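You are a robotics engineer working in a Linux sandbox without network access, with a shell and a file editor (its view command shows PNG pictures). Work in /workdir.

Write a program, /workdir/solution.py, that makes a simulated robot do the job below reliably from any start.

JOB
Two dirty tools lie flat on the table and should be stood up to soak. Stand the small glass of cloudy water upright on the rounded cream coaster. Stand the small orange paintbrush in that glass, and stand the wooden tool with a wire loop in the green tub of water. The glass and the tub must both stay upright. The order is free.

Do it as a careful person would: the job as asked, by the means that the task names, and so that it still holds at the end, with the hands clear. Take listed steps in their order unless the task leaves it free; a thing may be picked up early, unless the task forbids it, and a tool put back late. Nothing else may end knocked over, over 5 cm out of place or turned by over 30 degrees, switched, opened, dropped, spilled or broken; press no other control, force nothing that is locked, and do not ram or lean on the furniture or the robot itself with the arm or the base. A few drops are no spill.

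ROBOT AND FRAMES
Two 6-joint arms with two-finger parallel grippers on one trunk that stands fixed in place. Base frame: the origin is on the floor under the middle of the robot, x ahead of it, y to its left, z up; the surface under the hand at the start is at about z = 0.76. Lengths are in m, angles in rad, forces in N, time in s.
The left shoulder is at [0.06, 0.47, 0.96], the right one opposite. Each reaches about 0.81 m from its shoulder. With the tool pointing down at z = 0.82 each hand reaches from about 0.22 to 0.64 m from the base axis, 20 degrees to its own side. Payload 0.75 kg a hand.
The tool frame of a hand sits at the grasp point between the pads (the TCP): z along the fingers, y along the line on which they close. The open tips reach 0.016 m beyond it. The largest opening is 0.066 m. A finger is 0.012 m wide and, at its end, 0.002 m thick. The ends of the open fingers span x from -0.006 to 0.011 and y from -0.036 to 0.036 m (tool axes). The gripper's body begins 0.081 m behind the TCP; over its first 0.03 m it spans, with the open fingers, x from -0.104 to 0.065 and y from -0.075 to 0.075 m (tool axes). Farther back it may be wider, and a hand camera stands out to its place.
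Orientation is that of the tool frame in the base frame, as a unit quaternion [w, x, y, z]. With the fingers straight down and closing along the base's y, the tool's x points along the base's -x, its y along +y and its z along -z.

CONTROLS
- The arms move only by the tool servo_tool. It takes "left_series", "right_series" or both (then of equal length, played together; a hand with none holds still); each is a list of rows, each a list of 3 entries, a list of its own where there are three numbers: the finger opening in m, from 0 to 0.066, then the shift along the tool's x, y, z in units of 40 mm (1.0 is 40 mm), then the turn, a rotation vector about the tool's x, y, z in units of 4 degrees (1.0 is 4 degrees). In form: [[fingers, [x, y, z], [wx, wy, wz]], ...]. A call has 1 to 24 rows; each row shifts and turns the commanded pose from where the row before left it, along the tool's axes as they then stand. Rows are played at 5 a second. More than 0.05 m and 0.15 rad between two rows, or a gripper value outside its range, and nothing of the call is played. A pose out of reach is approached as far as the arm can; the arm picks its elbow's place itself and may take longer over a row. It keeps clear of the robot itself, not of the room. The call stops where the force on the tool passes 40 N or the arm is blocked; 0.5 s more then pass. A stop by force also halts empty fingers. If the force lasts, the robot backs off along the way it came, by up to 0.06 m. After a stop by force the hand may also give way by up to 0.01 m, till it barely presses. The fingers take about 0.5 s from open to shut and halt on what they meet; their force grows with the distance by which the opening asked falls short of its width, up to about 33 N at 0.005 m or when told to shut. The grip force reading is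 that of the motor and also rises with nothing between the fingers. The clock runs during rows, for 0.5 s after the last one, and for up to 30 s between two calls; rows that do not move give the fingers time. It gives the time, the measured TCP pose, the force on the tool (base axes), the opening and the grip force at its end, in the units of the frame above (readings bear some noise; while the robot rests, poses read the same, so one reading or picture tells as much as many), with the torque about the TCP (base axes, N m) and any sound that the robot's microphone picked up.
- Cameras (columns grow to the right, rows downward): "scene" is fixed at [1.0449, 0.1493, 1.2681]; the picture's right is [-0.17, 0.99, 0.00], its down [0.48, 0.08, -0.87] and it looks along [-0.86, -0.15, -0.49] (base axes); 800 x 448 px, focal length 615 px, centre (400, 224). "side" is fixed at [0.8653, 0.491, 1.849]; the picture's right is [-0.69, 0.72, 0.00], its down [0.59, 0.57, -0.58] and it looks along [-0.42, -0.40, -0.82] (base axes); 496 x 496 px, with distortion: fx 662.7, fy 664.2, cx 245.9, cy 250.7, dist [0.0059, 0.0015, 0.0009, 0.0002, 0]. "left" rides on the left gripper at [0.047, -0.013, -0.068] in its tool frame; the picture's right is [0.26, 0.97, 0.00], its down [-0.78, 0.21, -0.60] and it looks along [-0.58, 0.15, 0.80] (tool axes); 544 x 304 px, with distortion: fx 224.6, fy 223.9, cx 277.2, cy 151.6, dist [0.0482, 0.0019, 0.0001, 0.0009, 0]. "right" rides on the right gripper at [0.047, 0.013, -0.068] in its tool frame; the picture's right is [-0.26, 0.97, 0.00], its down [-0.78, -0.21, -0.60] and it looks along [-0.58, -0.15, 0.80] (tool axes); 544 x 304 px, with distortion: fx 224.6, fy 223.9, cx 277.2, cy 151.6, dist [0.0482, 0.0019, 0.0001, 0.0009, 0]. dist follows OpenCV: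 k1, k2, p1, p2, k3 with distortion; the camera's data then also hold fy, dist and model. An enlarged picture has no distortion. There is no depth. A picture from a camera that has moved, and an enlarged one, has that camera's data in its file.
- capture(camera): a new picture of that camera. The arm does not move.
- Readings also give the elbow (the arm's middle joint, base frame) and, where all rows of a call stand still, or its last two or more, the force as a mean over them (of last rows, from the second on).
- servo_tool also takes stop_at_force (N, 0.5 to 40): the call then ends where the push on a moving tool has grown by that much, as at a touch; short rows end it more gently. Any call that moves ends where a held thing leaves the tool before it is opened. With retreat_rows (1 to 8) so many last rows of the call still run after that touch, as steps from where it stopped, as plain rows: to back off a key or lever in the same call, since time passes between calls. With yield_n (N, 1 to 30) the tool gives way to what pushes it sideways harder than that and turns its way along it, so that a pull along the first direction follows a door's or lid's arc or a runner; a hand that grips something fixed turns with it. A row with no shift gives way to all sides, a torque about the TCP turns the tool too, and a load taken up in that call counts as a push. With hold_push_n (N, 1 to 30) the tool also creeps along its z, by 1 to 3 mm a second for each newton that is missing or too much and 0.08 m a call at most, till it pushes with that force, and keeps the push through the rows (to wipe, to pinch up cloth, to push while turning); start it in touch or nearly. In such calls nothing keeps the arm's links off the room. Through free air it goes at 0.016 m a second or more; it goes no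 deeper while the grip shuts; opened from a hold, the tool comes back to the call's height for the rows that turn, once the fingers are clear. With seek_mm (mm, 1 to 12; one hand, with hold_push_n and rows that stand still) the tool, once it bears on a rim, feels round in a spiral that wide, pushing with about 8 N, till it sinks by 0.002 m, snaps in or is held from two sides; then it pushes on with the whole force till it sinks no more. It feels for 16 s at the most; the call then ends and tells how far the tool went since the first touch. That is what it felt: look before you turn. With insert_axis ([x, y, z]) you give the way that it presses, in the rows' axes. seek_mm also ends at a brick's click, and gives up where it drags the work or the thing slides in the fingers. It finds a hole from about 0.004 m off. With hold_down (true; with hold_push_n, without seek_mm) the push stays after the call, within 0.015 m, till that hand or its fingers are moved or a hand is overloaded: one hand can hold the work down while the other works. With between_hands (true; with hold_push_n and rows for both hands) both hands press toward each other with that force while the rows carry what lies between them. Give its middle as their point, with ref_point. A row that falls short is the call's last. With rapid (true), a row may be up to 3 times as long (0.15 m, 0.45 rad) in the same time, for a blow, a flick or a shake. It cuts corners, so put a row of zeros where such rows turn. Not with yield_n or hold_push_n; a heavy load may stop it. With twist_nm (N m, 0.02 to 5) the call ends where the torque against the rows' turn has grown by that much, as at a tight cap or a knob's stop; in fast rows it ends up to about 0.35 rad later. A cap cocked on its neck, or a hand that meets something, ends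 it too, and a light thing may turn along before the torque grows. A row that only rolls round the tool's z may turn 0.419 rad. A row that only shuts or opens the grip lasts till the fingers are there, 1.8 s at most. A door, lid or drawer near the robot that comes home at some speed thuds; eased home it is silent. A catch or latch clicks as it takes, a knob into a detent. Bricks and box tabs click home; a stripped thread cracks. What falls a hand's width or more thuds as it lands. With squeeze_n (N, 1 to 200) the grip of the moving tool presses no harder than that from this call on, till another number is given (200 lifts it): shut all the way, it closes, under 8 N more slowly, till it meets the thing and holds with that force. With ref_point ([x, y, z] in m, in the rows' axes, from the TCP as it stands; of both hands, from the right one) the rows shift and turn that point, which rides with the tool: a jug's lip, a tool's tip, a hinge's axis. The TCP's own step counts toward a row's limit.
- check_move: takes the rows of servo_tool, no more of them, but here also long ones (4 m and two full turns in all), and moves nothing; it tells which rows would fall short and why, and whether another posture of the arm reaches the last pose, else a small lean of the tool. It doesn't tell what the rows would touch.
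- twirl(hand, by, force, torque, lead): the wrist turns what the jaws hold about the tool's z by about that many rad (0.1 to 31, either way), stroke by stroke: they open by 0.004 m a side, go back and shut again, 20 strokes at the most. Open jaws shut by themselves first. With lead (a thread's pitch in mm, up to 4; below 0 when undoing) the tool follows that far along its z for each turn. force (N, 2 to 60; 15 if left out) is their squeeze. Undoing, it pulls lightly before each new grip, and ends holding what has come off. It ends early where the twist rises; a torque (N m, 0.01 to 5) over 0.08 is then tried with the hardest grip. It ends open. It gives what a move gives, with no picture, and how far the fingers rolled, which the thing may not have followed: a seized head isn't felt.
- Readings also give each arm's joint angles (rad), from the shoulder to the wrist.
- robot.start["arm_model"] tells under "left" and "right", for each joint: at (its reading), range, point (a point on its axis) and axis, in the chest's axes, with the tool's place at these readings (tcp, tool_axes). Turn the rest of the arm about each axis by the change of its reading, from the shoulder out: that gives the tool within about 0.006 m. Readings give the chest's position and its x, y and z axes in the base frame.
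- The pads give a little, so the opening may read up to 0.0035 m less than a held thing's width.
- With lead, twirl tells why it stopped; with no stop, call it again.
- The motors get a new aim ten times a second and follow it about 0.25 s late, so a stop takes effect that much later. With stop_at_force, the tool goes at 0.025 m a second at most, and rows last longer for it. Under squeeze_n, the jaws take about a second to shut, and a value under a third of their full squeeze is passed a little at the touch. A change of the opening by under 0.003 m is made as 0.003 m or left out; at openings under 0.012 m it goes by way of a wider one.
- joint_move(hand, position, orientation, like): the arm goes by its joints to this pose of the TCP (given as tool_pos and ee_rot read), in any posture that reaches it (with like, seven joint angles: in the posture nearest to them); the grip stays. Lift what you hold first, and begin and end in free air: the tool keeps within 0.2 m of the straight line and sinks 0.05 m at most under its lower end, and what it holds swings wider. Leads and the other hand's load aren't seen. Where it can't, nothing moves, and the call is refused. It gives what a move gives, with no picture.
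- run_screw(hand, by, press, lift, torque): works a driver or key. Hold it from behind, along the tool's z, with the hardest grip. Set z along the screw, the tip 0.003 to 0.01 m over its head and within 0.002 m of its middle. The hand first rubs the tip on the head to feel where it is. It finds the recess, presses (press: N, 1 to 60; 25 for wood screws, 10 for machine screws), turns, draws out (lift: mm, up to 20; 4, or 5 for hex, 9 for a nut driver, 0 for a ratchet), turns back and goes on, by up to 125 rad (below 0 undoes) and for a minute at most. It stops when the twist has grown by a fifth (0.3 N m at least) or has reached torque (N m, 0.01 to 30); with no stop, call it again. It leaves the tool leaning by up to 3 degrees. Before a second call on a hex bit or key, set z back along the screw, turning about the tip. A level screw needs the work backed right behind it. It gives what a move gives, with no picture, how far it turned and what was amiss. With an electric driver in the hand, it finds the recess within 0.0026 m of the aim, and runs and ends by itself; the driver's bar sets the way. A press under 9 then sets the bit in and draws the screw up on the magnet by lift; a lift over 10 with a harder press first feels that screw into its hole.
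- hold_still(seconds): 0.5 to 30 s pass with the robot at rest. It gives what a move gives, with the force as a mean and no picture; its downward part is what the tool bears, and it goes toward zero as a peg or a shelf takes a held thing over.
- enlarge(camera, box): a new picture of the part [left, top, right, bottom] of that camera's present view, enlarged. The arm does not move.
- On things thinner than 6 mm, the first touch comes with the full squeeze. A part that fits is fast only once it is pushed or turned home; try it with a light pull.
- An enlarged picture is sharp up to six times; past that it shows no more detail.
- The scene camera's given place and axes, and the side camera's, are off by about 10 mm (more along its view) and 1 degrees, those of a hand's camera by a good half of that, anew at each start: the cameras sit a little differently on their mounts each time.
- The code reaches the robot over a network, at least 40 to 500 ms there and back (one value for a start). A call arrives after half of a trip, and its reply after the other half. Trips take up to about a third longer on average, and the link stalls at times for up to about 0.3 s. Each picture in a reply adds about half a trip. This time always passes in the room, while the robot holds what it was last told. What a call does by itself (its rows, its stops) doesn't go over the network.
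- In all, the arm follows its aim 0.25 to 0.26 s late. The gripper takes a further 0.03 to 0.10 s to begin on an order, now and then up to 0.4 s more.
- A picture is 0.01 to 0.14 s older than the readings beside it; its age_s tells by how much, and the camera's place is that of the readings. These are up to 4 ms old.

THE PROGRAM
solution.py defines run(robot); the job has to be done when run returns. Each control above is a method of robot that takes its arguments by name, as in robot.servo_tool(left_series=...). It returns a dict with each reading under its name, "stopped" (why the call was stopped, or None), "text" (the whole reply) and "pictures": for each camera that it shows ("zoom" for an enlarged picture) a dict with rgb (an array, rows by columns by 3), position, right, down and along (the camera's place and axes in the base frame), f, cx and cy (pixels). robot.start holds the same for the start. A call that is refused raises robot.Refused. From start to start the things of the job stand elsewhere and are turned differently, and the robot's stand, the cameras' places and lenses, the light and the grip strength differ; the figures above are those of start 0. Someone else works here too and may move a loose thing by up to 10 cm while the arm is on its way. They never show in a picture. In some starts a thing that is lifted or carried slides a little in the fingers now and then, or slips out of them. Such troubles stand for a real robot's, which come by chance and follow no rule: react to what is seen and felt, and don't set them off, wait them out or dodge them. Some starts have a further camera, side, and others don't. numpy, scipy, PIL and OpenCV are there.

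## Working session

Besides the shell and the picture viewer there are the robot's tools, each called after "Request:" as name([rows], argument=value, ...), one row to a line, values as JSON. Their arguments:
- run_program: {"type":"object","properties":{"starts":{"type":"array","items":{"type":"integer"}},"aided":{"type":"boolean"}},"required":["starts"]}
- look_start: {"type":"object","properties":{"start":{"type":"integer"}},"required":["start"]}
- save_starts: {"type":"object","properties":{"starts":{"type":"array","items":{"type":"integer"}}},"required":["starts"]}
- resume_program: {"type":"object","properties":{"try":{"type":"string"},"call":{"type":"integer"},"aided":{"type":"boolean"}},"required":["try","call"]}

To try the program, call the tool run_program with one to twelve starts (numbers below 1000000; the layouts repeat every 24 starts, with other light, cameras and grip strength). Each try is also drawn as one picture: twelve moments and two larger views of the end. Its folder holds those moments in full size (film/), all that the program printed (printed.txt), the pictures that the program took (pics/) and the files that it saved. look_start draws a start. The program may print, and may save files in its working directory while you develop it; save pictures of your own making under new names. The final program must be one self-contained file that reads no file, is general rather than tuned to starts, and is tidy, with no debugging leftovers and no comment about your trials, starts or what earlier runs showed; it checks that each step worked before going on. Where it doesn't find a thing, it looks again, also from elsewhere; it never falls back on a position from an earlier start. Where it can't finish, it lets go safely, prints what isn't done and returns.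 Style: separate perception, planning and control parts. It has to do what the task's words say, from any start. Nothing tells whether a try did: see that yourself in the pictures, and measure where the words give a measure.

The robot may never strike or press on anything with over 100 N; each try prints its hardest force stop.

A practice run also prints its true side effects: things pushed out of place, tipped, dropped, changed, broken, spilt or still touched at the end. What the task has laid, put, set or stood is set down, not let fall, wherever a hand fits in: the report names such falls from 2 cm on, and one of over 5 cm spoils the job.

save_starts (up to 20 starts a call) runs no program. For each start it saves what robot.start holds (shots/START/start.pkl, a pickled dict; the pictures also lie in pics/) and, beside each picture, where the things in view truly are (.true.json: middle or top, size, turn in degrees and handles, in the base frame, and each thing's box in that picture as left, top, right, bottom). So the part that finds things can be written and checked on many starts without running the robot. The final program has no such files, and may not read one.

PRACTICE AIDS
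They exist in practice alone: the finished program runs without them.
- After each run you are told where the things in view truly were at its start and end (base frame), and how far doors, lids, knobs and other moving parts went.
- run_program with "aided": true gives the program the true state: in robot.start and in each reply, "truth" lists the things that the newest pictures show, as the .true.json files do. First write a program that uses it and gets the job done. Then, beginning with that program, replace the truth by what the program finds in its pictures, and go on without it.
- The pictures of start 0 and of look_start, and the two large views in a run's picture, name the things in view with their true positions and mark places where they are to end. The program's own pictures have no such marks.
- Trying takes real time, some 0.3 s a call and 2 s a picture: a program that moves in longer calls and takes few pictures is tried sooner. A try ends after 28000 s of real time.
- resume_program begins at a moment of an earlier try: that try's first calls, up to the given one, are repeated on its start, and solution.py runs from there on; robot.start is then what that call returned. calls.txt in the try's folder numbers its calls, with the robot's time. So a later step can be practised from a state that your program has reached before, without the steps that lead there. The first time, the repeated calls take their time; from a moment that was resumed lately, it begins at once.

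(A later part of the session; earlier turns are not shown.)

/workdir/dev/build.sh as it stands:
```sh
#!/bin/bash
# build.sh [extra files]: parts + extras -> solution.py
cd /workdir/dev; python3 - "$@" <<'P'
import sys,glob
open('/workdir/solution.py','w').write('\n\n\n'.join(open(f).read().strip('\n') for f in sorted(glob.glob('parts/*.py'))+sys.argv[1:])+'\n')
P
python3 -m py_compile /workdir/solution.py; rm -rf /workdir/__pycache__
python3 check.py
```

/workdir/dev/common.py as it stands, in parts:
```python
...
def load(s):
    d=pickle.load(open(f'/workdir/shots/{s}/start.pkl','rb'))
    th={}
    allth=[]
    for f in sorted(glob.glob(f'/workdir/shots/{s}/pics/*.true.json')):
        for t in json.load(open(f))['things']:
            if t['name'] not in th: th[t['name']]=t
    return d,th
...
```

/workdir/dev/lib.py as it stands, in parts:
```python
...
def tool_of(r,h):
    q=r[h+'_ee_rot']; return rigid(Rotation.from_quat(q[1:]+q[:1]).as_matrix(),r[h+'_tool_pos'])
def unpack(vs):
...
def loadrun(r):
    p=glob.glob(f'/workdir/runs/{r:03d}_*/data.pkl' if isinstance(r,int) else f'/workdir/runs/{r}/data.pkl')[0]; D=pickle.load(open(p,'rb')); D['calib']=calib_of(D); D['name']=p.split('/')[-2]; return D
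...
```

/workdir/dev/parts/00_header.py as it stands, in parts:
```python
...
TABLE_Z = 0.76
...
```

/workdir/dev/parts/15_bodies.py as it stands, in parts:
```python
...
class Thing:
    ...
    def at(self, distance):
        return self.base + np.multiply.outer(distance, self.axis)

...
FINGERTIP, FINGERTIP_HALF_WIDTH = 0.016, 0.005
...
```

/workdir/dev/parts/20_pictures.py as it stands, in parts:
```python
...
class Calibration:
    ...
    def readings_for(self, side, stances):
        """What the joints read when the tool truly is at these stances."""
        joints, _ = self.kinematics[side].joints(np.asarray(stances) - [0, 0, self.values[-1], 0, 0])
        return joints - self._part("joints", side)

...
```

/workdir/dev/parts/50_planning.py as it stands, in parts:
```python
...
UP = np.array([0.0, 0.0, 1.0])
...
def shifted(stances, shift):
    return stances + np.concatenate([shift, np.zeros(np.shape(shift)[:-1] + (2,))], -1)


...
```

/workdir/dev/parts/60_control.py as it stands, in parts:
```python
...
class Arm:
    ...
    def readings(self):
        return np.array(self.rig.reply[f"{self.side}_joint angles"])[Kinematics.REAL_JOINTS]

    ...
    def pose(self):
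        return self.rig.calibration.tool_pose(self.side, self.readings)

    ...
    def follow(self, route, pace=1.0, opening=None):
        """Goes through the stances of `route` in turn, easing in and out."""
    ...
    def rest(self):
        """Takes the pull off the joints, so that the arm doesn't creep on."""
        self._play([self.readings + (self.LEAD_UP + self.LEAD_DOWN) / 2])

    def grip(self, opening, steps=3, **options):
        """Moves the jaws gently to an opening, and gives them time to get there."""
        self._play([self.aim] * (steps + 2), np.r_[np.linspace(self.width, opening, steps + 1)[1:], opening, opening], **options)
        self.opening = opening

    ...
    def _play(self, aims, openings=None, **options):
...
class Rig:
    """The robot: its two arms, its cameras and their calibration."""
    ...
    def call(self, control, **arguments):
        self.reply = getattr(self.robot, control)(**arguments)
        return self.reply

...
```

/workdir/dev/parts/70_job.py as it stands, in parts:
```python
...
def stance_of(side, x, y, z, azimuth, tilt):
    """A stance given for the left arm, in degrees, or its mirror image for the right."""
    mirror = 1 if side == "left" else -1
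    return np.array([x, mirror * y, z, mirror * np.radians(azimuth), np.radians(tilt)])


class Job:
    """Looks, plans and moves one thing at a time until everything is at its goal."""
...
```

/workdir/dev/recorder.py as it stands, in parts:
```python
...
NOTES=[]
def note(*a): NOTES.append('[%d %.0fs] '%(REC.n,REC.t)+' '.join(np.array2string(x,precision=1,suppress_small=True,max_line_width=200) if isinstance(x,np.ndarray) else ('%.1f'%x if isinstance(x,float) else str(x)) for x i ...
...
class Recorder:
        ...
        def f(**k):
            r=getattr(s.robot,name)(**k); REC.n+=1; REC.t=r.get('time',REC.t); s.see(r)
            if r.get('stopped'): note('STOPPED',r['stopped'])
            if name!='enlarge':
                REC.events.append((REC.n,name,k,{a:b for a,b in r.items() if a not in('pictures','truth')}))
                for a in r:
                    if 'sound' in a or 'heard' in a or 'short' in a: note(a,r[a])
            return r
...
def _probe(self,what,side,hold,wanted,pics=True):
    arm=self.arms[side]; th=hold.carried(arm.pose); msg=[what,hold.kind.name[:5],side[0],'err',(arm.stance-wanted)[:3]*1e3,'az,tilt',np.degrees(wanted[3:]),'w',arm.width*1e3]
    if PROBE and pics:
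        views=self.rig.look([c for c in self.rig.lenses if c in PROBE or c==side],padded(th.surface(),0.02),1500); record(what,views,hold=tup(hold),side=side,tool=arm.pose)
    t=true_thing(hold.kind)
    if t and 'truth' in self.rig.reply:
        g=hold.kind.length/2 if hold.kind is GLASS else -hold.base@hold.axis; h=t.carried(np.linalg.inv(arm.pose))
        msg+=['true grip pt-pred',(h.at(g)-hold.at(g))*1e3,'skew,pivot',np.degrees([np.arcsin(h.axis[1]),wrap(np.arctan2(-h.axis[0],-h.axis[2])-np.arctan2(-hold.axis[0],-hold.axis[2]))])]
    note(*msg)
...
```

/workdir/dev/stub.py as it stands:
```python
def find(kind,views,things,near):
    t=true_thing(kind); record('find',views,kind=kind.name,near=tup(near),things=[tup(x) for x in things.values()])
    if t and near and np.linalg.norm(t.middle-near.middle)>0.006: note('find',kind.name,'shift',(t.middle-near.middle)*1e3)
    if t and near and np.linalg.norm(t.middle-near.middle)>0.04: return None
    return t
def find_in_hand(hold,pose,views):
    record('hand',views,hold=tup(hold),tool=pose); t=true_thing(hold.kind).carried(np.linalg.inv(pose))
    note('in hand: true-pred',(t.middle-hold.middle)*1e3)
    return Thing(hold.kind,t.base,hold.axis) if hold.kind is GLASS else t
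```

Request:
run_program(starts=[0,1,2,4], aided=true)

```text
start 0: the program ran to its end; ended at 615 s after 440 calls; force stops 11, the hardest at 66 N; side effects: none; picture: runs/010_start0/film.png
truly, at the start (base frame, m): small glass middle [0.574, -0.072, 0.785], turned -102.0 degrees; round clay coaster middle [0.3, -0.037, 0.764], turned 163.0 degrees; small paintbrush middle [0.458, -0.107, 0.762], turned 39.0 degrees; wire loop tool middle [0.341, -0.2, 0.766], turned -19.0 degrees; clay reclaim tub middle [0.551, 0.215, 0.793], turned 170.0 degrees; clear plastic film middle [0.388, 0.201, 0.773], its own corners [[0.304, 0.271, 0.76], [0.291, 0.151, 0.76], [0.472, 0.131, 0.76], [0.486, 0.248, 0.76]], 99% lying open; clear parts tray middle [0.386, 0.195, 0.769], turned -90.0 degrees; instruction leaflet middle [0.377, 0.189, 0.76], its own corners [[0.288, 0.247, 0.76], [0.308, 0.109, 0.76], [0.466, 0.132, 0.76], [0.446, 0.27, 0.76]], 100% lying open; lid middle [0.672, 0.209, 0.88], turned -96.0 degrees; used paper towel middle [0.344, 0.397, 0.765], its own corners [[0.296, 0.427, 0.763], [0.342, 0.34, 0.765], [0.392, 0.366, 0.763], [0.347, 0.454, 0.764]], 100% lying open; used paper towel middle [0.335, 0.421, 0.77], its own corners [[0.29, 0.483, 0.769], [0.352, 0.345, 0.768], [0.379, 0.359, 0.771], [0.317, 0.497, 0.771]], 90% lying open; vitamin bottle middle [0.672, 0.209, 0.823], turned -96.0 degrees; clay mould tube middle [0.521, 0.395, 0.784], turned -90.0 degrees; vase shaping guide middle [0.366, 0.467, 0.767], turned -90.0 degrees; wheel speed dial middle [0.412, 0.481, 0.799], turned to 0.0 degrees (shut 0.0, open 180.0); cardboard box middle [0.426, 0.486, 0.801], turned -71.0 degrees
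truly, at the end (base frame, m): small glass middle [0.3, -0.039, 0.793], turned -116.0 degrees; round clay coaster middle [0.3, -0.037, 0.764], turned 163.0 degrees; small paintbrush middle [0.295, -0.03, 0.81], turned -63.0 degrees; wire loop tool middle [0.34, -0.203, 0.765], turned -19.0 degrees; clay reclaim tub middle [0.551, 0.215, 0.793], turned 170.0 degrees; wheel head middle [0.408, 0.546, 0.841], turned -90.0 degrees; wheel speed dial middle [0.412, 0.481, 0.799], turned to 0.0 degrees (shut 0.0, open 180.0); used paper towel middle [0.335, 0.421, 0.77], its own corners [[0.29, 0.483, 0.769], [0.352, 0.345, 0.768], [0.379, 0.359, 0.771], [0.317, 0.497, 0.771]], 90% lying open; wheel spindle middle [0.408, 0.546, 0.832], turned to -0.0 degrees (shut 0.0, open 360.0); used paper towel middle [0.344, 0.397, 0.765], its own corners [[0.296, 0.427, 0.763], [0.342, 0.34, 0.765], [0.392, 0.366, 0.763], [0.347, 0.454, 0.764]], 100% lying open; splash pan middle [0.408, 0.546, 0.827], turned -79.0 degrees; cardboard box middle [0.426, 0.486, 0.801], turned -71.0 degrees; vase shaping guide middle [0.366, 0.467, 0.767], turned -90.0 degrees; bowl shaping guide middle [0.381, 0.481, 0.767], turned -90.0 degrees; mini pottery wheel middle [0.408, 0.546, 0.796], turned -79.0 degrees; smeared foil scrap middle [0.291, 0.529, 0.764], its own corners [[0.269, 0.557, 0.763], [0.275, 0.497, 0.763], [0.313, 0.501, 0.763], [0.307, 0.561, 0.763]], 100% lying open
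truly, parts that move: wheel speed dial turns from 0 (shut) to 180 (open) degrees: 0 at the start, 0 to 0 on the way, 0 at the end; wheel spindle turns from 0 (shut) to 360 (open) degrees: -0 at the start, -0 to -0 on the way, -0 at the end
Trying again: the wire loop tool is not in the right hand.
Trying again: the right arm stopped: stopped in row 8 (right hand): the force on the tool passed its limit at 66 N (the readings are from after the stop); the commanded pose is now the measured one.
Trying again: the right arm stopped: stopped in row 9 (right hand): the force on the tool passed its limit at 62 N (the readings are from after the stop); the commanded pose is now the measured one.
Trying again: the right arm stopped: stopped in row 8 (right hand): the force on the tool passed its limit at 61 N (the readings are from after the stop); the commanded pose is now the measured one.
Trying again: the right arm stopped: stopped in row 8 (right hand): the force on the tool passed its limit at 61 N (the readings are from after the stop); the commanded pose is now the measured one.
Trying again: the right arm stopped: stopped in row 9 (right hand): the force on the tool passed its limit at 46 N (the readings are from after the stop); the commanded pose is now the measured one.
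Trying again: the right arm stopped: stopped in row 9 (right hand): the force on the tool passed its limit at 64 N (the readings are from after the stop); the commanded pose is now the measured one.
Trying again: the right arm stopped: stopped in row 8 (right hand): the force on the tool passed its limit at 66 N (the readings are from after the stop); the commanded pose is now the measured one.
Trying again: the right arm stopped: stopped in row 9 (right hand): the force on the tool passed its limit at 64 N (the readings are from after the stop); the commanded pose is now the measured one.
Trying again: the right arm stopped: stopped in row 8 (right hand): the force on the tool passed its limit at 58 N (the readings are from after the stop); the commanded pose is now the measured one.
Trying again: the right arm stopped: stopped in row 9 (right hand): the force on the tool passed its limit at 64 N (the readings are from after the stop); the commanded pose is now the measured one.
Trying again: the right arm stopped: stopped in row 9 (right hand): the force on the tool passed its limit at 63 N (the readings are from after the stop); the commanded pose is now the measured one.
Not done: the wire loop tool is not standing on or in the tub.

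start 1: the program ran to its end; ended at 332 s after 239 calls; force stops 0; side effects: none; picture: runs/010_start1/film.png
truly, at the start (base frame, m): small glass middle [0.444, -0.017, 0.785], turned -85.0 degrees; round clay coaster middle [0.293, 0.039, 0.764], turned -94.0 degrees; small paintbrush middle [0.446, -0.124, 0.762], turned 72.0 degrees; wire loop tool middle [0.306, -0.051, 0.766], turned -179.0 degrees; clay reclaim tub middle [0.544, 0.066, 0.793], turned 164.0 degrees; clear plastic film middle [0.388, 0.201, 0.773], its own corners [[0.304, 0.271, 0.76], [0.291, 0.151, 0.76], [0.472, 0.131, 0.76], [0.486, 0.248, 0.76]], 99% lying open; clear parts tray middle [0.386, 0.195, 0.769], turned -90.0 degrees; instruction leaflet middle [0.377, 0.189, 0.76], its own corners [[0.288, 0.247, 0.76], [0.308, 0.109, 0.76], [0.466, 0.132, 0.76], [0.446, 0.27, 0.76]], 100% lying open; used paper towel middle [0.344, 0.397, 0.765], its own corners [[0.296, 0.428, 0.763], [0.341, 0.34, 0.765], [0.392, 0.366, 0.763], [0.347, 0.454, 0.764]], 100% lying open; used paper towel middle [0.334, 0.421, 0.77], its own corners [[0.289, 0.483, 0.769], [0.352, 0.345, 0.768], [0.379, 0.359, 0.771], [0.316, 0.497, 0.771]], 90% lying open; lid middle [0.672, 0.209, 0.88], turned -96.0 degrees; wheel speed dial middle [0.412, 0.481, 0.799], turned to 0.0 degrees (shut 0.0, open 180.0); vase shaping guide middle [0.366, 0.467, 0.767], turned -90.0 degrees; cardboard box middle [0.426, 0.486, 0.801], turned -71.0 degrees; vitamin bottle middle [0.672, 0.209, 0.823], turned -96.0 degrees; bowl shaping guide middle [0.381, 0.482, 0.767], turned -90.0 degrees
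truly, at the end (base frame, m): small glass middle [0.294, 0.039, 0.793], turned -85.0 degrees; round clay coaster middle [0.293, 0.039, 0.764], turned -94.0 degrees; small paintbrush middle [0.287, 0.047, 0.81], turned -46.0 degrees; wire loop tool middle [0.571, 0.052, 0.827], turned 150.0 degrees; clay reclaim tub middle [0.545, 0.066, 0.793], turned 163.0 degrees; wheel head middle [0.408, 0.546, 0.841], turned -90.0 degrees; wheel speed dial middle [0.412, 0.481, 0.799], turned to 0.0 degrees (shut 0.0, open 180.0); used paper towel middle [0.334, 0.421, 0.77], its own corners [[0.289, 0.483, 0.769], [0.352, 0.345, 0.768], [0.379, 0.359, 0.771], [0.316, 0.497, 0.771]], 90% lying open; used paper towel middle [0.344, 0.397, 0.765], its own corners [[0.296, 0.428, 0.763], [0.341, 0.34, 0.765], [0.392, 0.366, 0.763], [0.347, 0.454, 0.764]], 100% lying open; splash pan middle [0.408, 0.546, 0.827], turned -79.0 degrees; cardboard box middle [0.426, 0.486, 0.801], turned -71.0 degrees; vase shaping guide middle [0.366, 0.467, 0.767], turned -90.0 degrees; bowl shaping guide middle [0.381, 0.482, 0.767], turned -90.0 degrees; mini pottery wheel middle [0.408, 0.546, 0.796], turned -79.0 degrees; smeared foil scrap middle [0.291, 0.529, 0.764], its own corners [[0.269, 0.557, 0.763], [0.275, 0.497, 0.763], [0.313, 0.501, 0.763], [0.307, 0.561, 0.763]], 100% lying open; clay comb middle [0.34, 0.544, 0.764], turned -90.0 degrees
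truly, parts that move: wheel speed dial turns from 0 (shut) to 180 (open) degrees: 0 at the start, 0 to 0 on the way, 0 at the end; wheel spindle turns from 0 (shut) to 360 (open) degrees: -0 at the start, -0 to -0 on the way, -0 at the end

start 2: the program ran to its end; ended at 265 s after 244 calls; force stops 0; side effects: none; picture: runs/010_start2/film.png
truly, at the start (base frame, m): small glass middle [0.353, -0.03, 0.785], turned -176.0 degrees; round clay coaster middle [0.384, 0.115, 0.764], turned 74.0 degrees; small paintbrush middle [0.47, -0.054, 0.762], turned -160.0 degrees; wire loop tool middle [0.321, -0.136, 0.766], turned 44.0 degrees; clay reclaim tub middle [0.565, 0.049, 0.793], turned -130.0 degrees; clear plastic film middle [0.338, 0.251, 0.773], its own corners [[0.254, 0.321, 0.76], [0.241, 0.201, 0.76], [0.422, 0.181, 0.76], [0.436, 0.298, 0.76]], 99% lying open; clear parts tray middle [0.336, 0.245, 0.769], turned -90.0 degrees; instruction leaflet middle [0.327, 0.239, 0.76], its own corners [[0.238, 0.297, 0.76], [0.258, 0.159, 0.76], [0.416, 0.182, 0.76], [0.396, 0.32, 0.76]], 100% lying open; lid middle [0.622, 0.259, 0.88], turned -96.0 degrees; vitamin bottle middle [0.622, 0.259, 0.823], turned -96.0 degrees; used paper towel middle [0.294, 0.447, 0.765], its own corners [[0.246, 0.478, 0.763], [0.291, 0.39, 0.765], [0.342, 0.416, 0.763], [0.297, 0.504, 0.764]], 100% lying open; clay mould tube middle [0.471, 0.445, 0.784], turned -90.0 degrees; used paper towel middle [0.284, 0.471, 0.77], its own corners [[0.239, 0.533, 0.769], [0.302, 0.395, 0.768], [0.329, 0.409, 0.771], [0.266, 0.547, 0.771]], 90% lying open
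truly, at the end (base frame, m): small glass middle [0.384, 0.116, 0.793], turned -176.0 degrees; round clay coaster middle [0.384, 0.115, 0.764], turned 74.0 degrees; small paintbrush middle [0.382, 0.126, 0.81], turned -76.0 degrees; wire loop tool middle [0.572, 0.067, 0.813], turned -100.0 degrees; clay reclaim tub middle [0.565, 0.049, 0.793], turned -130.0 degrees; wheel speed dial middle [0.362, 0.531, 0.799], turned to 0.0 degrees (shut 0.0, open 180.0); used paper towel middle [0.294, 0.447, 0.765], its own corners [[0.246, 0.478, 0.763], [0.291, 0.39, 0.765], [0.342, 0.416, 0.763], [0.297, 0.504, 0.764]], 100% lying open; wheel head middle [0.358, 0.596, 0.841], turned -90.0 degrees; used paper towel middle [0.284, 0.471, 0.77], its own corners [[0.239, 0.533, 0.769], [0.302, 0.395, 0.768], [0.329, 0.409, 0.771], [0.266, 0.547, 0.771]], 90% lying open; clear plastic film middle [0.338, 0.251, 0.773], its own corners [[0.254, 0.321, 0.76], [0.241, 0.201, 0.76], [0.422, 0.181, 0.76], [0.436, 0.298, 0.76]], 99% lying open; cardboard box middle [0.376, 0.536, 0.801], turned -71.0 degrees; clay mould tube middle [0.471, 0.445, 0.784], turned -90.0 degrees; splash pan middle [0.358, 0.596, 0.827], turned -79.0 degrees; clear parts tray middle [0.336, 0.245, 0.769], turned -90.0 degrees; vase shaping guide middle [0.316, 0.517, 0.767], turned -90.0 degrees; bowl shaping guide middle [0.331, 0.532, 0.767], turned -90.0 degrees
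truly, parts that move: wheel speed dial turns from 0 (shut) to 180 (open) degrees: 0 at the start, 0 to 0 on the way, 0 at the end; wheel spindle turns from 0 (shut) to 360 (open) degrees: -0 at the start, -0 to -0 on the way, -0 at the end
Trying again: no place for the wire loop tool.

start 4: the program ran to its end; ended at 307 s after 237 calls; force stops 0; side effects: none; picture: runs/010_start4/film.png
truly, at the start (base frame, m): small glass middle [0.507, -0.033, 0.785], turned 37.0 degrees; round clay coaster middle [0.283, 0.115, 0.764], turned -163.0 degrees; small paintbrush middle [0.399, -0.163, 0.762], turned -57.0 degrees; wire loop tool middle [0.296, -0.121, 0.766], turned 49.0 degrees; clay reclaim tub middle [0.554, 0.142, 0.793], turned 179.0 degrees; clear plastic film middle [0.338, 0.251, 0.773], its own corners [[0.254, 0.321, 0.76], [0.241, 0.201, 0.76], [0.422, 0.181, 0.76], [0.436, 0.298, 0.76]], 99% lying open; clear parts tray middle [0.336, 0.245, 0.769], turned -90.0 degrees; instruction leaflet middle [0.327, 0.239, 0.76], its own corners [[0.238, 0.297, 0.76], [0.258, 0.159, 0.76], [0.416, 0.182, 0.76], [0.396, 0.32, 0.76]], 100% lying open; lid middle [0.622, 0.259, 0.88], turned -96.0 degrees
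truly, at the end (base frame, m): small glass middle [0.285, 0.113, 0.793], turned 52.0 degrees; round clay coaster middle [0.283, 0.115, 0.764], turned -163.0 degrees; small paintbrush middle [0.278, 0.121, 0.81], turned -45.0 degrees; wire loop tool middle [0.36, -0.094, 0.765], turned -43.0 degrees; clay reclaim tub middle [0.554, 0.142, 0.793], turned 179.0 degrees; wheel speed dial middle [0.362, 0.531, 0.799], turned to 0.0 degrees (shut 0.0, open 180.0); used paper towel middle [0.294, 0.447, 0.765], its own corners [[0.246, 0.477, 0.763], [0.292, 0.39, 0.765], [0.342, 0.416, 0.763], [0.297, 0.504, 0.764]], 100% lying open; wheel head middle [0.358, 0.596, 0.841], turned -90.0 degrees; used paper towel middle [0.285, 0.471, 0.77], its own corners [[0.24, 0.533, 0.769], [0.302, 0.395, 0.768], [0.329, 0.409, 0.771], [0.267, 0.547, 0.771]], 90% lying open; cardboard box middle [0.376, 0.536, 0.801], turned -71.0 degrees; clear plastic film middle [0.338, 0.251, 0.773], its own corners [[0.254, 0.321, 0.76], [0.241, 0.201, 0.76], [0.422, 0.181, 0.76], [0.436, 0.298, 0.76]], 99% lying open; splash pan middle [0.358, 0.596, 0.827], turned -79.0 degrees; vase shaping guide middle [0.316, 0.517, 0.767], turned -90.0 degrees; clear parts tray middle [0.336, 0.245, 0.769], turned -90.0 degrees; bowl shaping guide middle [0.331, 0.531, 0.767], turned -90.0 degrees; instruction leaflet middle [0.327, 0.239, 0.76], its own corners [[0.238, 0.297, 0.76], [0.258, 0.159, 0.76], [0.416, 0.182, 0.76], [0.396, 0.32, 0.76]], 100% lying open
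truly, parts that move: wheel speed dial turns from 0 (shut) to 180 (open) degrees: 0 at the start, 0 to 0 on the way, 0 at the end; wheel spindle turns from 0 (shut) to 360 (open) degrees: -0 at the start, -0 to -0 on the way, -0 at the end
Trying again: no place for the wire loop tool.
d.kind is GLASS else 0.9, opening=opening)
    ~~~~~~~~~~^^^^^^^^^^^^^^^^^^^^^^^^^^^^^^^^^^^^^^^^^^^^^^^^^^^^^^^^^^^^^^^^^^^^^^^^^^^
  File "solution.py", line 892, in follow
    self._play(self._aims(stances))
    ~~~~~~~~~~^^^^^^^^^^^^^^^^^^^^^
  File "solution.py", line 931, in _play
    reply = self.rig.call("servo_tool", **{f"{self.side}_series": rows}, **options)
  File "solution.py", line 951, in call
    self.reply = getattr(self.robot, control)(**arguments)
                 ~~~~~~~~~~~~~~~~~~~~~~~~~~~~^^^^^^^^^^^^^
  File "solution.py", line 1200, in f
    r=getattr(s.robot,name)(**k); REC.n+=1; REC.t=r.get('time',REC.t); s.see(r)
           ~~~~~~~~~~~~^^
Refused: row 1 steps farther than a row can; nothing moved
```

```bash
cd /workdir/runs; for s in 0 1 2 4; do echo == $s; sed 's/true grip pt-pred/tp/; s/az,tilt //; s/skew,pivot/sp/' 010_start$s/notes.txt | cut -c1-150 | head -$([ $s = 0 ] && echo 22 || echo 32); done
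```

```text
== 0
[0 0s] squeeze 12
[112 134s] open glass r err [-1.7  1.9 -4. ] [45. 25.] w 66.0 tp [-1.7 -2.6 -3.7] sp [ 0.3 -0.1]
[113 137s] gripped glass r err [-2.3  1.7 -3.6] [45. 25.] w 43.0 tp [-2.  -4.3 -3.1] sp [ 0.4 -0.1]
[116 140s] raised glass r err [-1.5  1.8 -2.6] [45. 25.] w 42.8 tp [-2.4 -3.  -4. ] sp [ 0.1 -0.3]
[123 150s] in hand: true-pred [-3.5 -3.3 -1.5]
[129 156s] lowered glass r err [-0.5 -0.8 -0.4] [30. 25.] w 42.8 tp [-0.5 -0.4 -0.2] sp [-0.3  0. ]
[146 184s] open paint r err [1.  0.7 0.8] [39.  8.] w 29.4 tp [1.4 0.2 0.6] sp [0.1 0.3]
[147 188s] gripped paint r err [ 6.5 -2.7  0.7] [39.  8.] w 4.6 tp [ 0.  -2.9 -1.6] sp [12.8  2.9]
[151 192s] raised paint r err [-1.6 -1.1 -0.3] [39.  8.] w 4.4 tp [-0.3 -2.8  0.4] sp [13.  -0.7]
[158 202s] in hand: true-pred [-1.4 -8.7  1.4]
[164 206s] in hand: true-pred [-0.5 -0.8  1.1]
[170 210s] in hand: true-pred [-0.6  0.8 -0.3]
[176 218s] lowered paint r err [-0.4 -0.6 -0.2] [-39.1 -42.3] w 3.9 tp [-0.2  0.5  1.7] sp [ 8.7 -1.7]
[186 235s] find paintbrush shift [ 2.  -2.9 -5.9]
[195 252s] open wire  r err [-0.1  1.6 -0.1] [161.   0.] w 36.8 tp [ 0.6  1.5 -0.1] sp [-0.2 -0.2]
[196 279s] gripped wire  r err [-1.2 -0.4 -0.3] [161.   0.] w 30.8 tp [ 0.9 -0.8 -0.3] sp [-0.1 -0.3]
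[217 309s] STOPPED stopped in row 8 (right hand): the force on the tool passed its limit at 66 N (the readings are from after the stop); the commanded
[238 338s] STOPPED stopped in row 9 (right hand): the force on the tool passed its limit at 62 N (the readings are from after the stop); the commanded
[259 367s] STOPPED stopped in row 8 (right hand): the force on the tool passed its limit at 61 N (the readings are from after the stop); the commanded
[280 396s] STOPPED stopped in row 8 (right hand): the force on the tool passed its limit at 61 N (the readings are from after the stop); the commanded
[301 425s] STOPPED stopped in row 9 (right hand): the force on the tool passed its limit at 46 N (the readings are from after the stop); the commanded
[322 454s] STOPPED stopped in row 9 (right hand): the force on the tool passed its limit at 64 N (the readings are from after the stop); the commanded
== 1
[0 0s] squeeze 12
[109 147s] open glass r err [ 0.  -2.1 -1.9] [75. 11.] w 66.1 tp [-2.5  0.6 -1.5] sp [-0.1 -0.6]
[110 151s] gripped glass r err [ 1.1 -3.2 -2.4] [75. 11.] w 41.2 tp [-4.1 -0.9 -1.7] sp [-0.3 -0.5]
[114 154s] raised glass r err [0.2 0.8 0.3] [75. 11.] w 41.2 tp [-3.8 -0.9 -1. ] sp [ 0.1 -0. ]
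[120 161s] in hand: true-pred [-4.6 -1.7 -0.5]
[126 169s] lowered glass r err [ 0.7 -0.9 -0.9] [75. 11.] w 41.2 tp [-1.1 -0.  -0.7] sp [-0.1 -0.1]
[144 201s] open paint r err [2.1 0.4 0.8] [72.  8.] w 30.7 tp [1.2 1.9 0.6] sp [0.4 0.2]
[145 205s] gripped paint r err [2.6 4.2 0.9] [72.  8.] w 4.6 tp [3.2 1.3 0.4] sp [-0.9  0.9]
[149 209s] raised paint r err [ 1.6 -1.   1.2] [72.  8.] w 4.6 tp [3.4 0.6 0.4] sp [-0.2 -0. ]
[156 221s] in hand: true-pred [-0.8 -0.2 -0.3]
[161 229s] lowered paint r err [-0.1  0.3 -0.1] [-47.1 -58.2] w 4.6 tp [0.6 0.4 0.9] sp [-1.1 -0.1]
[171 247s] find paintbrush shift [ 1.4 -2.8 -5.4]
[180 265s] open wire  l err [ 2.4 -1.5 -0.7] [-179.   -8.] w 36.8 tp [-2.3 -1.6 -1. ] sp [ 0.4 -0.6]
[181 269s] gripped wire  l err [ 4.4 -2.2 -0.7] [-179.   -8.] w 11.0 tp [ -5.9   2.5 -21.5] sp [ 1.6 29.4]
[186 274s] raised wire  l err [ 1.9 -0.7  3.7] [-179.   -8.] w 11.0 tp [ -8.6   1.9 -25.9] sp [ 0.8 36.2]
[194 282s] in hand: true-pred [-2.5  4.4  2.6]
[202 289s] in hand: true-pred [-0.   0.3 -0.1]
[210 295s] in hand: true-pred [ 0.9 -0.9  3.2]
[217 307s] lowered wire  l err [ 0.2  0.7 -0.7] [-208.3  -35.9] w 9.6 tp [ 1.6  0.2 -1.2] sp [0.7 0.4]
[229 324s] find wire loop tool shift [-4.4  3.  -4. ]
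[239 324s] end ({'scene': 1, 'side': 1, 'left': 7, 'right': 7}, np.float64(0.0007403343506647588)) [('glass', 0), ('clay ', 0), ('paint', 54), ('oop t
== 2
[0 0s] squeeze 200
[105 117s] open glass l err [ 1.3 -0.8 -0.3] [-60.   4.] w 66.0 tp [ 1.4 -0.7 -0.4] sp [-0.   0.3]
[106 119s] gripped glass l err [-0.5 -0.5 -0.9] [-60.   4.] w 42.4 tp [-0.7  0.2 -0.9] sp [-0.4  0. ]
[110 122s] raised glass l err [ 1.  -0.4  2.7] [-60.   4.] w 42.4 tp [-1.   0.6 -1.3] sp [-0.   0.4]
[116 128s] in hand: true-pred [ 0.2  0.6 -1.2]
[121 133s] lowered glass l err [0.6 1.3 0.6] [-60.   4.] w 42.4 tp [ 0.1 -0.7  0.6] sp [ 0. -0.]
[139 156s] open wire  r err [ 0.9  0.5 -2.5] [44. -8.] w 36.0 tp [ 1.3  0.3 -2.4] sp [-0.5  0. ]
[140 159s] gripped wire  r err [ 6.  -4.1 -2.2] [44. -8.] w 10.6 tp [ -2.9  -0.5 -23.2] sp [-3.1 31.1]
[143 161s] raised wire  r err [-0.7  2.1 -1.6] [44. -8.] w 10.6 tp [ -2.7  -0.2 -24.2] sp [-2.7 32.1]
[152 176s] in hand: true-pred [ 1.2  4.3 -0.7]
[159 178s] in hand: true-pred [-0.  -0.9 -0.1]
[174 199s] find wire loop tool shift [251. 203.  47.]
[202 218s] open paint r err [ 2.9  3.9 -1.1] [20.  8.] w 29.8 tp [ 3.9 -2.8 -1.7] sp [0.2 0.6]
[203 225s] gripped paint r err [ 5.2  5.3 -1. ] [20.  8.] w 4.1 tp [ 5.5 -1.3 -1.9] sp [3.  1.3]
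[207 229s] raised paint r err [ 0.4 -1.4  2.1] [20.  8.] w 4.1 tp [ 5.1 -0.5 -2.8] sp [ 3.  -2.1]
[214 237s] in hand: true-pred [ 5.5 -2.3 -1.6]
[220 240s] in hand: true-pred [-1.4 -1.1 -0.4]
[226 247s] lowered paint r err [ 1.7  0.9 -0.3] [98.3 73.6] w 4.1 tp [-0.2  1.5 -0.1] sp [3.  0.1]
[244 264s] end ({'scene': 1, 'side': 1, 'left': 7, 'right': 7}, np.float64(0.0006239280767857692)) [('glass', 0), ('clay ', 0), ('paint', 54), ('oop t
== 4
[0 0s] squeeze 12
[108 133s] open glass r err [0.4 1.5 0.1] [45. 18.] w 66.0 tp [ 1.4 -0.8 -0.4] sp [0.1 0.4]
[109 136s] gripped glass r err [2.1 4.5 0.8] [45. 18.] w 42.8 tp [ 2.8 -5.2 -0.1] sp [-0.   0.7]
[113 140s] raised glass r err [2.  1.6 2.8] [45. 18.] w 42.8 tp [ 3.5 -4.6 -0.3] sp [-0.1  0.3]
[120 150s] in hand: true-pred [ 3.9 -5.   0.1]
[126 156s] lowered glass r err [ 1.2 -0.6 -1.2] [60. 18.] w 42.8 tp [ 0.4 -1.3 -1.3] sp [-0.6 -0.5]
[145 189s] open paint r err [ 0.9 -0.4 -0.2] [123.  -8.] w 28.8 tp [-1.   0.6 -0.4] sp [-0.  -0.5]
[146 193s] gripped paint r err [ 2.   0.4 -1. ] [123.  -8.] w 4.0 tp [  6.7  -4.3 -15.6] sp [  4.7 -30.6]
[149 196s] raised paint r err [ 0.9 -1.  -3.5] [123.  -8.] w 4.0 tp [  5.5  -4.1 -14.9] sp [  4.8 -29.5]
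[156 205s] in hand: true-pred [-2.4 -6.7 -2. ]
[162 208s] in hand: true-pred [ 1.2 -0.4 -0.3]
[169 218s] lowered paint r err [ 1.5 -0.5 -2.4] [124.9  54.5] w 4.0 tp [-1.   0.4  0.3] sp [ 3.9 -0.5]
[179 234s] find paintbrush shift [ 2.3 -1.9 -5.7]
[188 251s] open wire  r err [ 0.8  0.1 -0.4] [49.  0.] w 35.2 tp [ 0.6  0.6 -0.4] sp [-0.5 -0. ]
[189 255s] gripped wire  r err [ 6.6 -4.2 -0.4] [49.  0.] w 11.2 tp [ -5.6  -3.3 -20.9] sp [-3.9 30.3]
[193 259s] raised wire  r err [ 0.7 -0.2  0.7] [49.  0.] w 11.2 tp [ -6.2  -3.4 -20.8] sp [-4.1 30.1]
[200 271s] in hand: true-pred [1.9 8.6 0.1]
[206 278s] in hand: true-pred [-0.8 -1.   4.8]
[220 297s] find wire loop tool shift [64. 27. -1.]
[236 297s] end ({'scene': 1, 'side': 1, 'left': 7, 'right': 7}, np.float64(0.00072564364865626)) [('glass', 0), ('clay ', 0), ('paint', 69), ('oop t',
```

```bash
cd /workdir/dev; cat > a7.py <<'P'
from lib import *
D=loadrun('010_start4'); E=D['events']
for n,name,k,r in E[-5:]:
    side=[a for a in k if 'series' in a][0]; h=side.split('_')[0]; rows=k[side]
    print(n,h,len(rows),np.round(r[h+'_joint angles'],2),r[h+'_tool_pos'],r['text'][:150].replace('\n',' '))
print(E[-1][3].keys())
# motion during rest() calls
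for run in ('010_start0','010_start1'):
  E=loadrun(run)['events']; d=[];d2=[]
  for a,b,c in zip(E,E[1:],E[2:]):
    side=[x for x in b[2] if 'series' in x][0]; h=side.split('_')[0]
    if len(b[2][side])==1:
        d.append(np.subtract(b[3][h+'_tool_pos'],a[3][h+'_tool_pos']))
        if side not in c[2]: d2.append(np.subtract(c[3][h+'_tool_pos'],b[3][h+'_tool_pos']))
  print(np.round(np.abs(d).mean(0)*1e3,1),np.round(np.abs(d).max(0)*1e3,1),np.round(np.array(d2)*1e3,1).tolist())
P
python3 a7.py
cat > e5.py <<'E'
def run(robot):
    import pickle
    robot=Recorder(robot); rig=Rig(robot); rig.calibration.values=pickle.load(open('/workdir/runs/010_start0/data.pkl','rb'))['values'] if False else np.array(VALUES)
    try:
      for side,spots in (('right',[(0.28,-0.125,0,0),(0.40,-0.02,30,8),(0.47,-0.2,100,-8)]),('left',[(0.42,0.05,-60,0),(0.39,-0.03,-150,-8)])):
        arm=rig.arms[side]
        for x,y,az,tilt in spots:
            t=np.radians(tilt); at=np.array([x,y,TABLE_Z+FINGERTIP*np.cos(t)+0.005*abs(np.sin(t)),np.radians(az),t])
            arm.follow([shifted(at,0.16*UP)],opening=0.03); arm.follow([shifted(at,0.06*UP)]); arm.rest(); arm.follow([shifted(at,0.008*UP)],pace=0.45)
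            zs=[];fs=[]; z=lambda:(arm.pose[2,3]-at[2])*1e3; f=lambda:rig.reply[side+'_ft_force'][2]
            dq=rig.calibration.readings_for(side,shifted(at,-0.001*UP))-rig.calibration.readings_for(side,at)
            zs.append(z()); fs.append(f()); stalls=0
            for i in range(22):
                arm._play([arm.aim+dq]); zs.append(z()); fs.append(f())
                stalls=stalls+1 if zs[-2]-zs[-1]<0.3 and zs[-1]<3 else 0
                if stalls==2: break
            note(side,'z',np.array(zs)); note('   f',np.array(fs).round(0)); note('   lead',(arm.aim-arm.readings)*1e3,'dq',dq*1e3,'xy',(arm.stance-at)[:2]*1e3)
            arm.rest(); a=[z(),f()]; rig.call('hold_still',seconds=1); a+=[z(),f()]
            p=arm.pose[:3,3]; arm.grip(0.008,steps=6); note('   rest',np.array(a),'closing drift',(arm.pose[:3,3]-p)*1e3,'w',arm.width*1e3)
            zs=[];fs=[]
            for i in range(14):
                arm._play([arm.aim-dq]); zs.append(z()); fs.append(f())
                if zs[-1]>zs[0]+2.5: break
            note('   up z',np.array(zs),'f',np.array(fs).round(0),'lead',(arm.aim-arm.readings)*1e3)
            arm.follow([shifted(at,0.16*UP)])
        arm.follow([stance_of(side,*Job.HOME)])
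    finally: open('notes.txt','w').write('\n'.join(NOTES)+'\n')
E
python3 -c "
import pickle; print('VALUES=',pickle.load(open('/workdir/runs/010_start0/data.pkl','rb'))['values'].tolist())" > vals.py; ./build.sh recorder.py stub.py vals.py e5.py
```

```text
208 right 9 [ 1.24  0.82  0.    1.11 -0.46  1.52  2.14] [0.3019, -0.0379, 0.8421] time: 285.5 left_tool_pos: [0.3262, 0.3821, 1.0619] left_ee_rot: [0.244, 0.561, 0.772, -0.174] left_ft_force: [0.3, 0.3, -0.6] left_torque: [0.0, -0.0
209 right 16 [ 1.02 -0.14  0.    2.19 -0.62  0.76  1.15] [0.3162, -0.2043, 0.9631] time: 289.4 left_tool_pos: [0.3262, 0.3821, 1.0619] left_ee_rot: [0.244, 0.561, 0.772, -0.174] left_ft_force: [0.4, 0.1, 0.3] left_torque: [-0.02, -0.
210 right 16 [-0.08 -0.4   0.    2.07  0.59  1.33 -1.5 ] [0.3338, -0.3832, 1.0636] time: 293.3 left_tool_pos: [0.3262, 0.3821, 1.0619] left_ee_rot: [0.244, 0.561, 0.772, -0.174] left_ft_force: [-0.8, 0.5, 0.2] left_torque: [-0.02, -0
211 right 3 [-0.08 -0.4   0.    2.07  0.59  1.34 -1.5 ] [0.3341, -0.3831, 1.0637] time: 295.7 left_tool_pos: [0.3262, 0.3821, 1.0619] left_ee_rot: [0.244, 0.561, 0.772, -0.174] left_ft_force: [-0.6, 1.4, -0.2] left_mean force: [0.18
212 right 1 [-0.08 -0.4   0.    2.07  0.59  1.34 -1.5 ] [0.3334, -0.3839, 1.0642] time: 296.7 left_tool_pos: [0.3262, 0.3821, 1.0619] left_ee_rot: [0.244, 0.561, 0.772, -0.174] left_ft_force: [0.3, -0.4, -0.6] left_torque: [0.01, 0.
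dict_keys(['stopped', 'text', 'time', 'left_tool_pos', 'left_ee_rot', 'left_ft_force', 'left_torque', 'left_gripper_width', 'left_finger_force', 'left_joint angles', 'left_elbow', 'right_tool_pos', 'right_ee_rot', 'right_ft_force', 'right_torque', 'right_gripper_width', 'right_finger_force', 'right_joint angles', 'right_elbow', "right joints allow a turn about the tool's z of", 'chest position', 'chest axes'])
[0.6 0.8 0.7] [1.7 3.  3.6] [[-0.5, -0.1, -0.4], [-0.3, -0.1, 0.0], [-0.6, 0.1, -0.6]]
[0.5 0.5 0.3] [1.7 2.3 1. ] [[-0.5, 0.1, -0.1], [-0.4, -0.3, -0.4], [-0.5, 0.1, -0.1], [-0.3, -0.5, 0.3]]
unused: ['_time', 'stance_pose']
```

Request:
run_program(starts=[0], aided=true)

```text
start 0: the program ran to its end; ended at 185 s after 142 calls; force stops 0; side effects: none; picture: runs/011_start0/film.png
truly, at the start (base frame, m): small glass middle [0.574, -0.072, 0.785], turned -102.0 degrees; round clay coaster middle [0.3, -0.037, 0.764], turned 163.0 degrees; small paintbrush middle [0.458, -0.107, 0.762], turned 39.0 degrees; wire loop tool middle [0.341, -0.2, 0.766], turned -19.0 degrees; clay reclaim tub middle [0.551, 0.215, 0.793], turned 170.0 degrees; clear plastic film middle [0.388, 0.201, 0.773], its own corners [[0.304, 0.271, 0.76], [0.291, 0.151, 0.76], [0.472, 0.131, 0.76], [0.486, 0.248, 0.76]], 99% lying open; clear parts tray middle [0.386, 0.195, 0.769], turned -90.0 degrees; instruction leaflet middle [0.377, 0.189, 0.76], its own corners [[0.288, 0.247, 0.76], [0.308, 0.109, 0.76], [0.466, 0.132, 0.76], [0.446, 0.27, 0.76]], 100% lying open; lid middle [0.672, 0.209, 0.88], turned -96.0 degrees; used paper towel middle [0.344, 0.397, 0.765], its own corners [[0.296, 0.427, 0.763], [0.342, 0.34, 0.765], [0.392, 0.366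, 0.763], [0.347, 0.454, 0.764]], 100% lying open; used paper towel middle [0.335, 0.421, 0.77], its own corners [[0.29, 0.483, 0.769], [0.352, 0.345, 0.768], [0.379, 0.359, 0.771], [0.317, 0.497, 0.771]], 90% lying open; vitamin bottle middle [0.672, 0.209, 0.823], turned -96.0 degrees; clay mould tube middle [0.521, 0.395, 0.784], turned -90.0 degrees; vase shaping guide middle [0.366, 0.467, 0.767], turned -90.0 degrees; wheel speed dial middle [0.412, 0.481, 0.799], turned to 0.0 degrees (shut 0.0, open 180.0); cardboard box middle [0.426, 0.486, 0.801], turned -71.0 degrees
truly, at the end (base frame, m): small glass middle [0.574, -0.072, 0.785], turned -102.0 degrees; round clay coaster middle [0.3, -0.037, 0.764], turned 163.0 degrees; small paintbrush middle [0.458, -0.107, 0.762], turned 39.0 degrees; wire loop tool middle [0.341, -0.2, 0.766], turned -19.0 degrees; clay reclaim tub middle [0.551, 0.215, 0.793], turned 170.0 degrees; wheel head middle [0.408, 0.546, 0.841], turned -90.0 degrees; wheel speed dial middle [0.412, 0.481, 0.799], turned to 0.0 degrees (shut 0.0, open 180.0); used paper towel middle [0.335, 0.421, 0.77], its own corners [[0.29, 0.483, 0.769], [0.352, 0.345, 0.768], [0.379, 0.359, 0.771], [0.317, 0.497, 0.771]], 90% lying open; wheel spindle middle [0.408, 0.546, 0.832], turned to -0.0 degrees (shut 0.0, open 360.0); used paper towel middle [0.344, 0.397, 0.765], its own corners [[0.296, 0.427, 0.763], [0.342, 0.34, 0.765], [0.392, 0.366, 0.763], [0.347, 0.454, 0.764]], 100% lying open; splash pan middle [0.408, 0.546, 0.827], turned -79.0 degrees; cardboard box middle [0.426, 0.486, 0.801], turned -71.0 degrees; vase shaping guide middle [0.366, 0.467, 0.767], turned -90.0 degrees; bowl shaping guide middle [0.381, 0.481, 0.767],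 turned -90.0 degrees; mini pottery wheel middle [0.408, 0.546, 0.796], turned -79.0 degrees; smeared foil scrap middle [0.291, 0.529, 0.764], its own corners [[0.269, 0.557, 0.763], [0.275, 0.497, 0.763], [0.313, 0.501, 0.763], [0.307, 0.561, 0.763]], 100% lying open
truly, parts that move: wheel speed dial turns from 0 (shut) to 180 (open) degrees: 0 at the start, 0 to 0 on the way, 0 at the end; wheel spindle turns from 0 (shut) to 360 (open) degrees: -0 at the start, -0 to -0 on the way, -0 at the end
```

```bash
cd /workdir/runs; cut -d']' -f2- 011_start0/notes.txt | tr -s ' '
```

```text
 right z [ 9.4 7.7 6.5 3.7 3.7 3.5 1.8 1.8 0.6 -0.2 -0.2 -0.2]
 f [ 6. 4. 6. 5. 5. 5. 5. 4. 6. 11. 10. 14.]
 lead [-0.3 19.9 -0.9 -4.3 -5.6 1.9] dq [ 0. 2.4 0.2 -0. -2.5 0. ] xy [-0.2 -1. ]
 rest [-0.2 -0.2 0.6 0. ] closing drift [0. 0. 0.] w 8.0
 up z [0.8 0.8 0.8 0.8 0.8 0.8 1.2 2.1 2.1 2.1 2.5 4.5] f [-2. -4. -5. -5. -6. -6. -7. -7. -9. -8. -9. -9.] lead [ -1.5 -24.8 2.9 2. -4.2 -4. ]
 right z [7.5 5.8 5.3 3. 3.1 1.5 1.5 1.5]
 f [5. 5. 5. 4. 4. 5. 6. 9.]
 lead [ 1.4 10. 6.7 -2.2 -6.9 6.4] dq [ 0. 1.8 0.2 -0.1 -1.9 0.2] xy [0.2 0.1]
 rest [1.5 0.2 2.3 1.2] closing drift [1.1 0.7 0.2] w 7.4
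 up z [2.5 2.5 2.4 2.4 2.3 2.3 2.2 1.3 1.2 1.2 1.8 1.6 1.6 2.7] f [ 1. -2. -1. -2. -1. -3. -3. -4. -5. -4. -5. -6. -6. -6.] lead [ -1.5 -28.1 -0.7 3.2 2.8 -6.2]
 right z [ 4.5 4.5 3.9 3.9 2.9 1.8 1.8 0.3 -0.2 -0.2 -0.2]
 f [ 3. 4. 5. 4. 5. 5. 5. 5. 7. 9. 11.]
 lead [ 0.2 15.5 1.4 -6.6 -7.1 8.3] dq [ 0. 1.9 0.2 -0.2 -2.1 0.3] xy [-1.4 0.7]
 rest [-0.2 3.7 -0.7 2.8] closing drift [-0.4 -0.1 0. ] w 8.5
 up z [-0.2 -0.3 0.7 0.7 0.7 0.7 0.8 0.8 0.8 0.8 1.3 1.4 1.4 2.4] f [-1. -1. -3. -2. -3. -3. -4. -4. -5. -6. -6. -6. -7. -7.] lead [ 0.5 -27.2 -2.4 -5.7 7.2 -1.7]
 left z [7.6 7.6 5.4 4.2 3.1 0.4 0.4 0.4]
 f [4. 5. 5. 4. 5. 4. 4. 6.]
 lead [ 2. 5.7 14.4 -1.9 -15.1 4.7] dq [ 0. 1.7 0.2 0. -1.9 0. ] xy [-0.1 1. ]
 rest [ 0.4 -0.6 0.4 0.5] closing drift [ 0.4 -0.5 0.6] w 8.3
 up z [0.9 1.8 1.8 1.8 2.3 1.2 1.5 1.5 1.5 1.5 1.5 2.6 2.6 2.9] f [-1. -1. -2. -3. -3. -5. -3. -5. -5. -6. -5. -5. -6. -7.] lead [ 0.5 -26.2 -0.2 1. 2.4 1. ]
 left z [ 3.9 4.2 2.1 0. 0. -0. ]
 f [3. 2. 3. 4. 4. 3.]
 lead [ -0.3 -12.2 39.3 5.2 -22.7 1.8] dq [ 0. 1.4 0.5 -0. -1.9 0.3] xy [ 1.1 -0.1]
 rest [6.6 1.7 6.9 2.6] closing drift [-0.2 0.2 -1.8] w 8.5
 up z [5.1 1.5 1.8 2.7 7.5 7.8] f [ 2. 0. -0. -1. 0. 1.] lead [ 0.5 -21. 37. 2.2 -17.1 1.4]
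```

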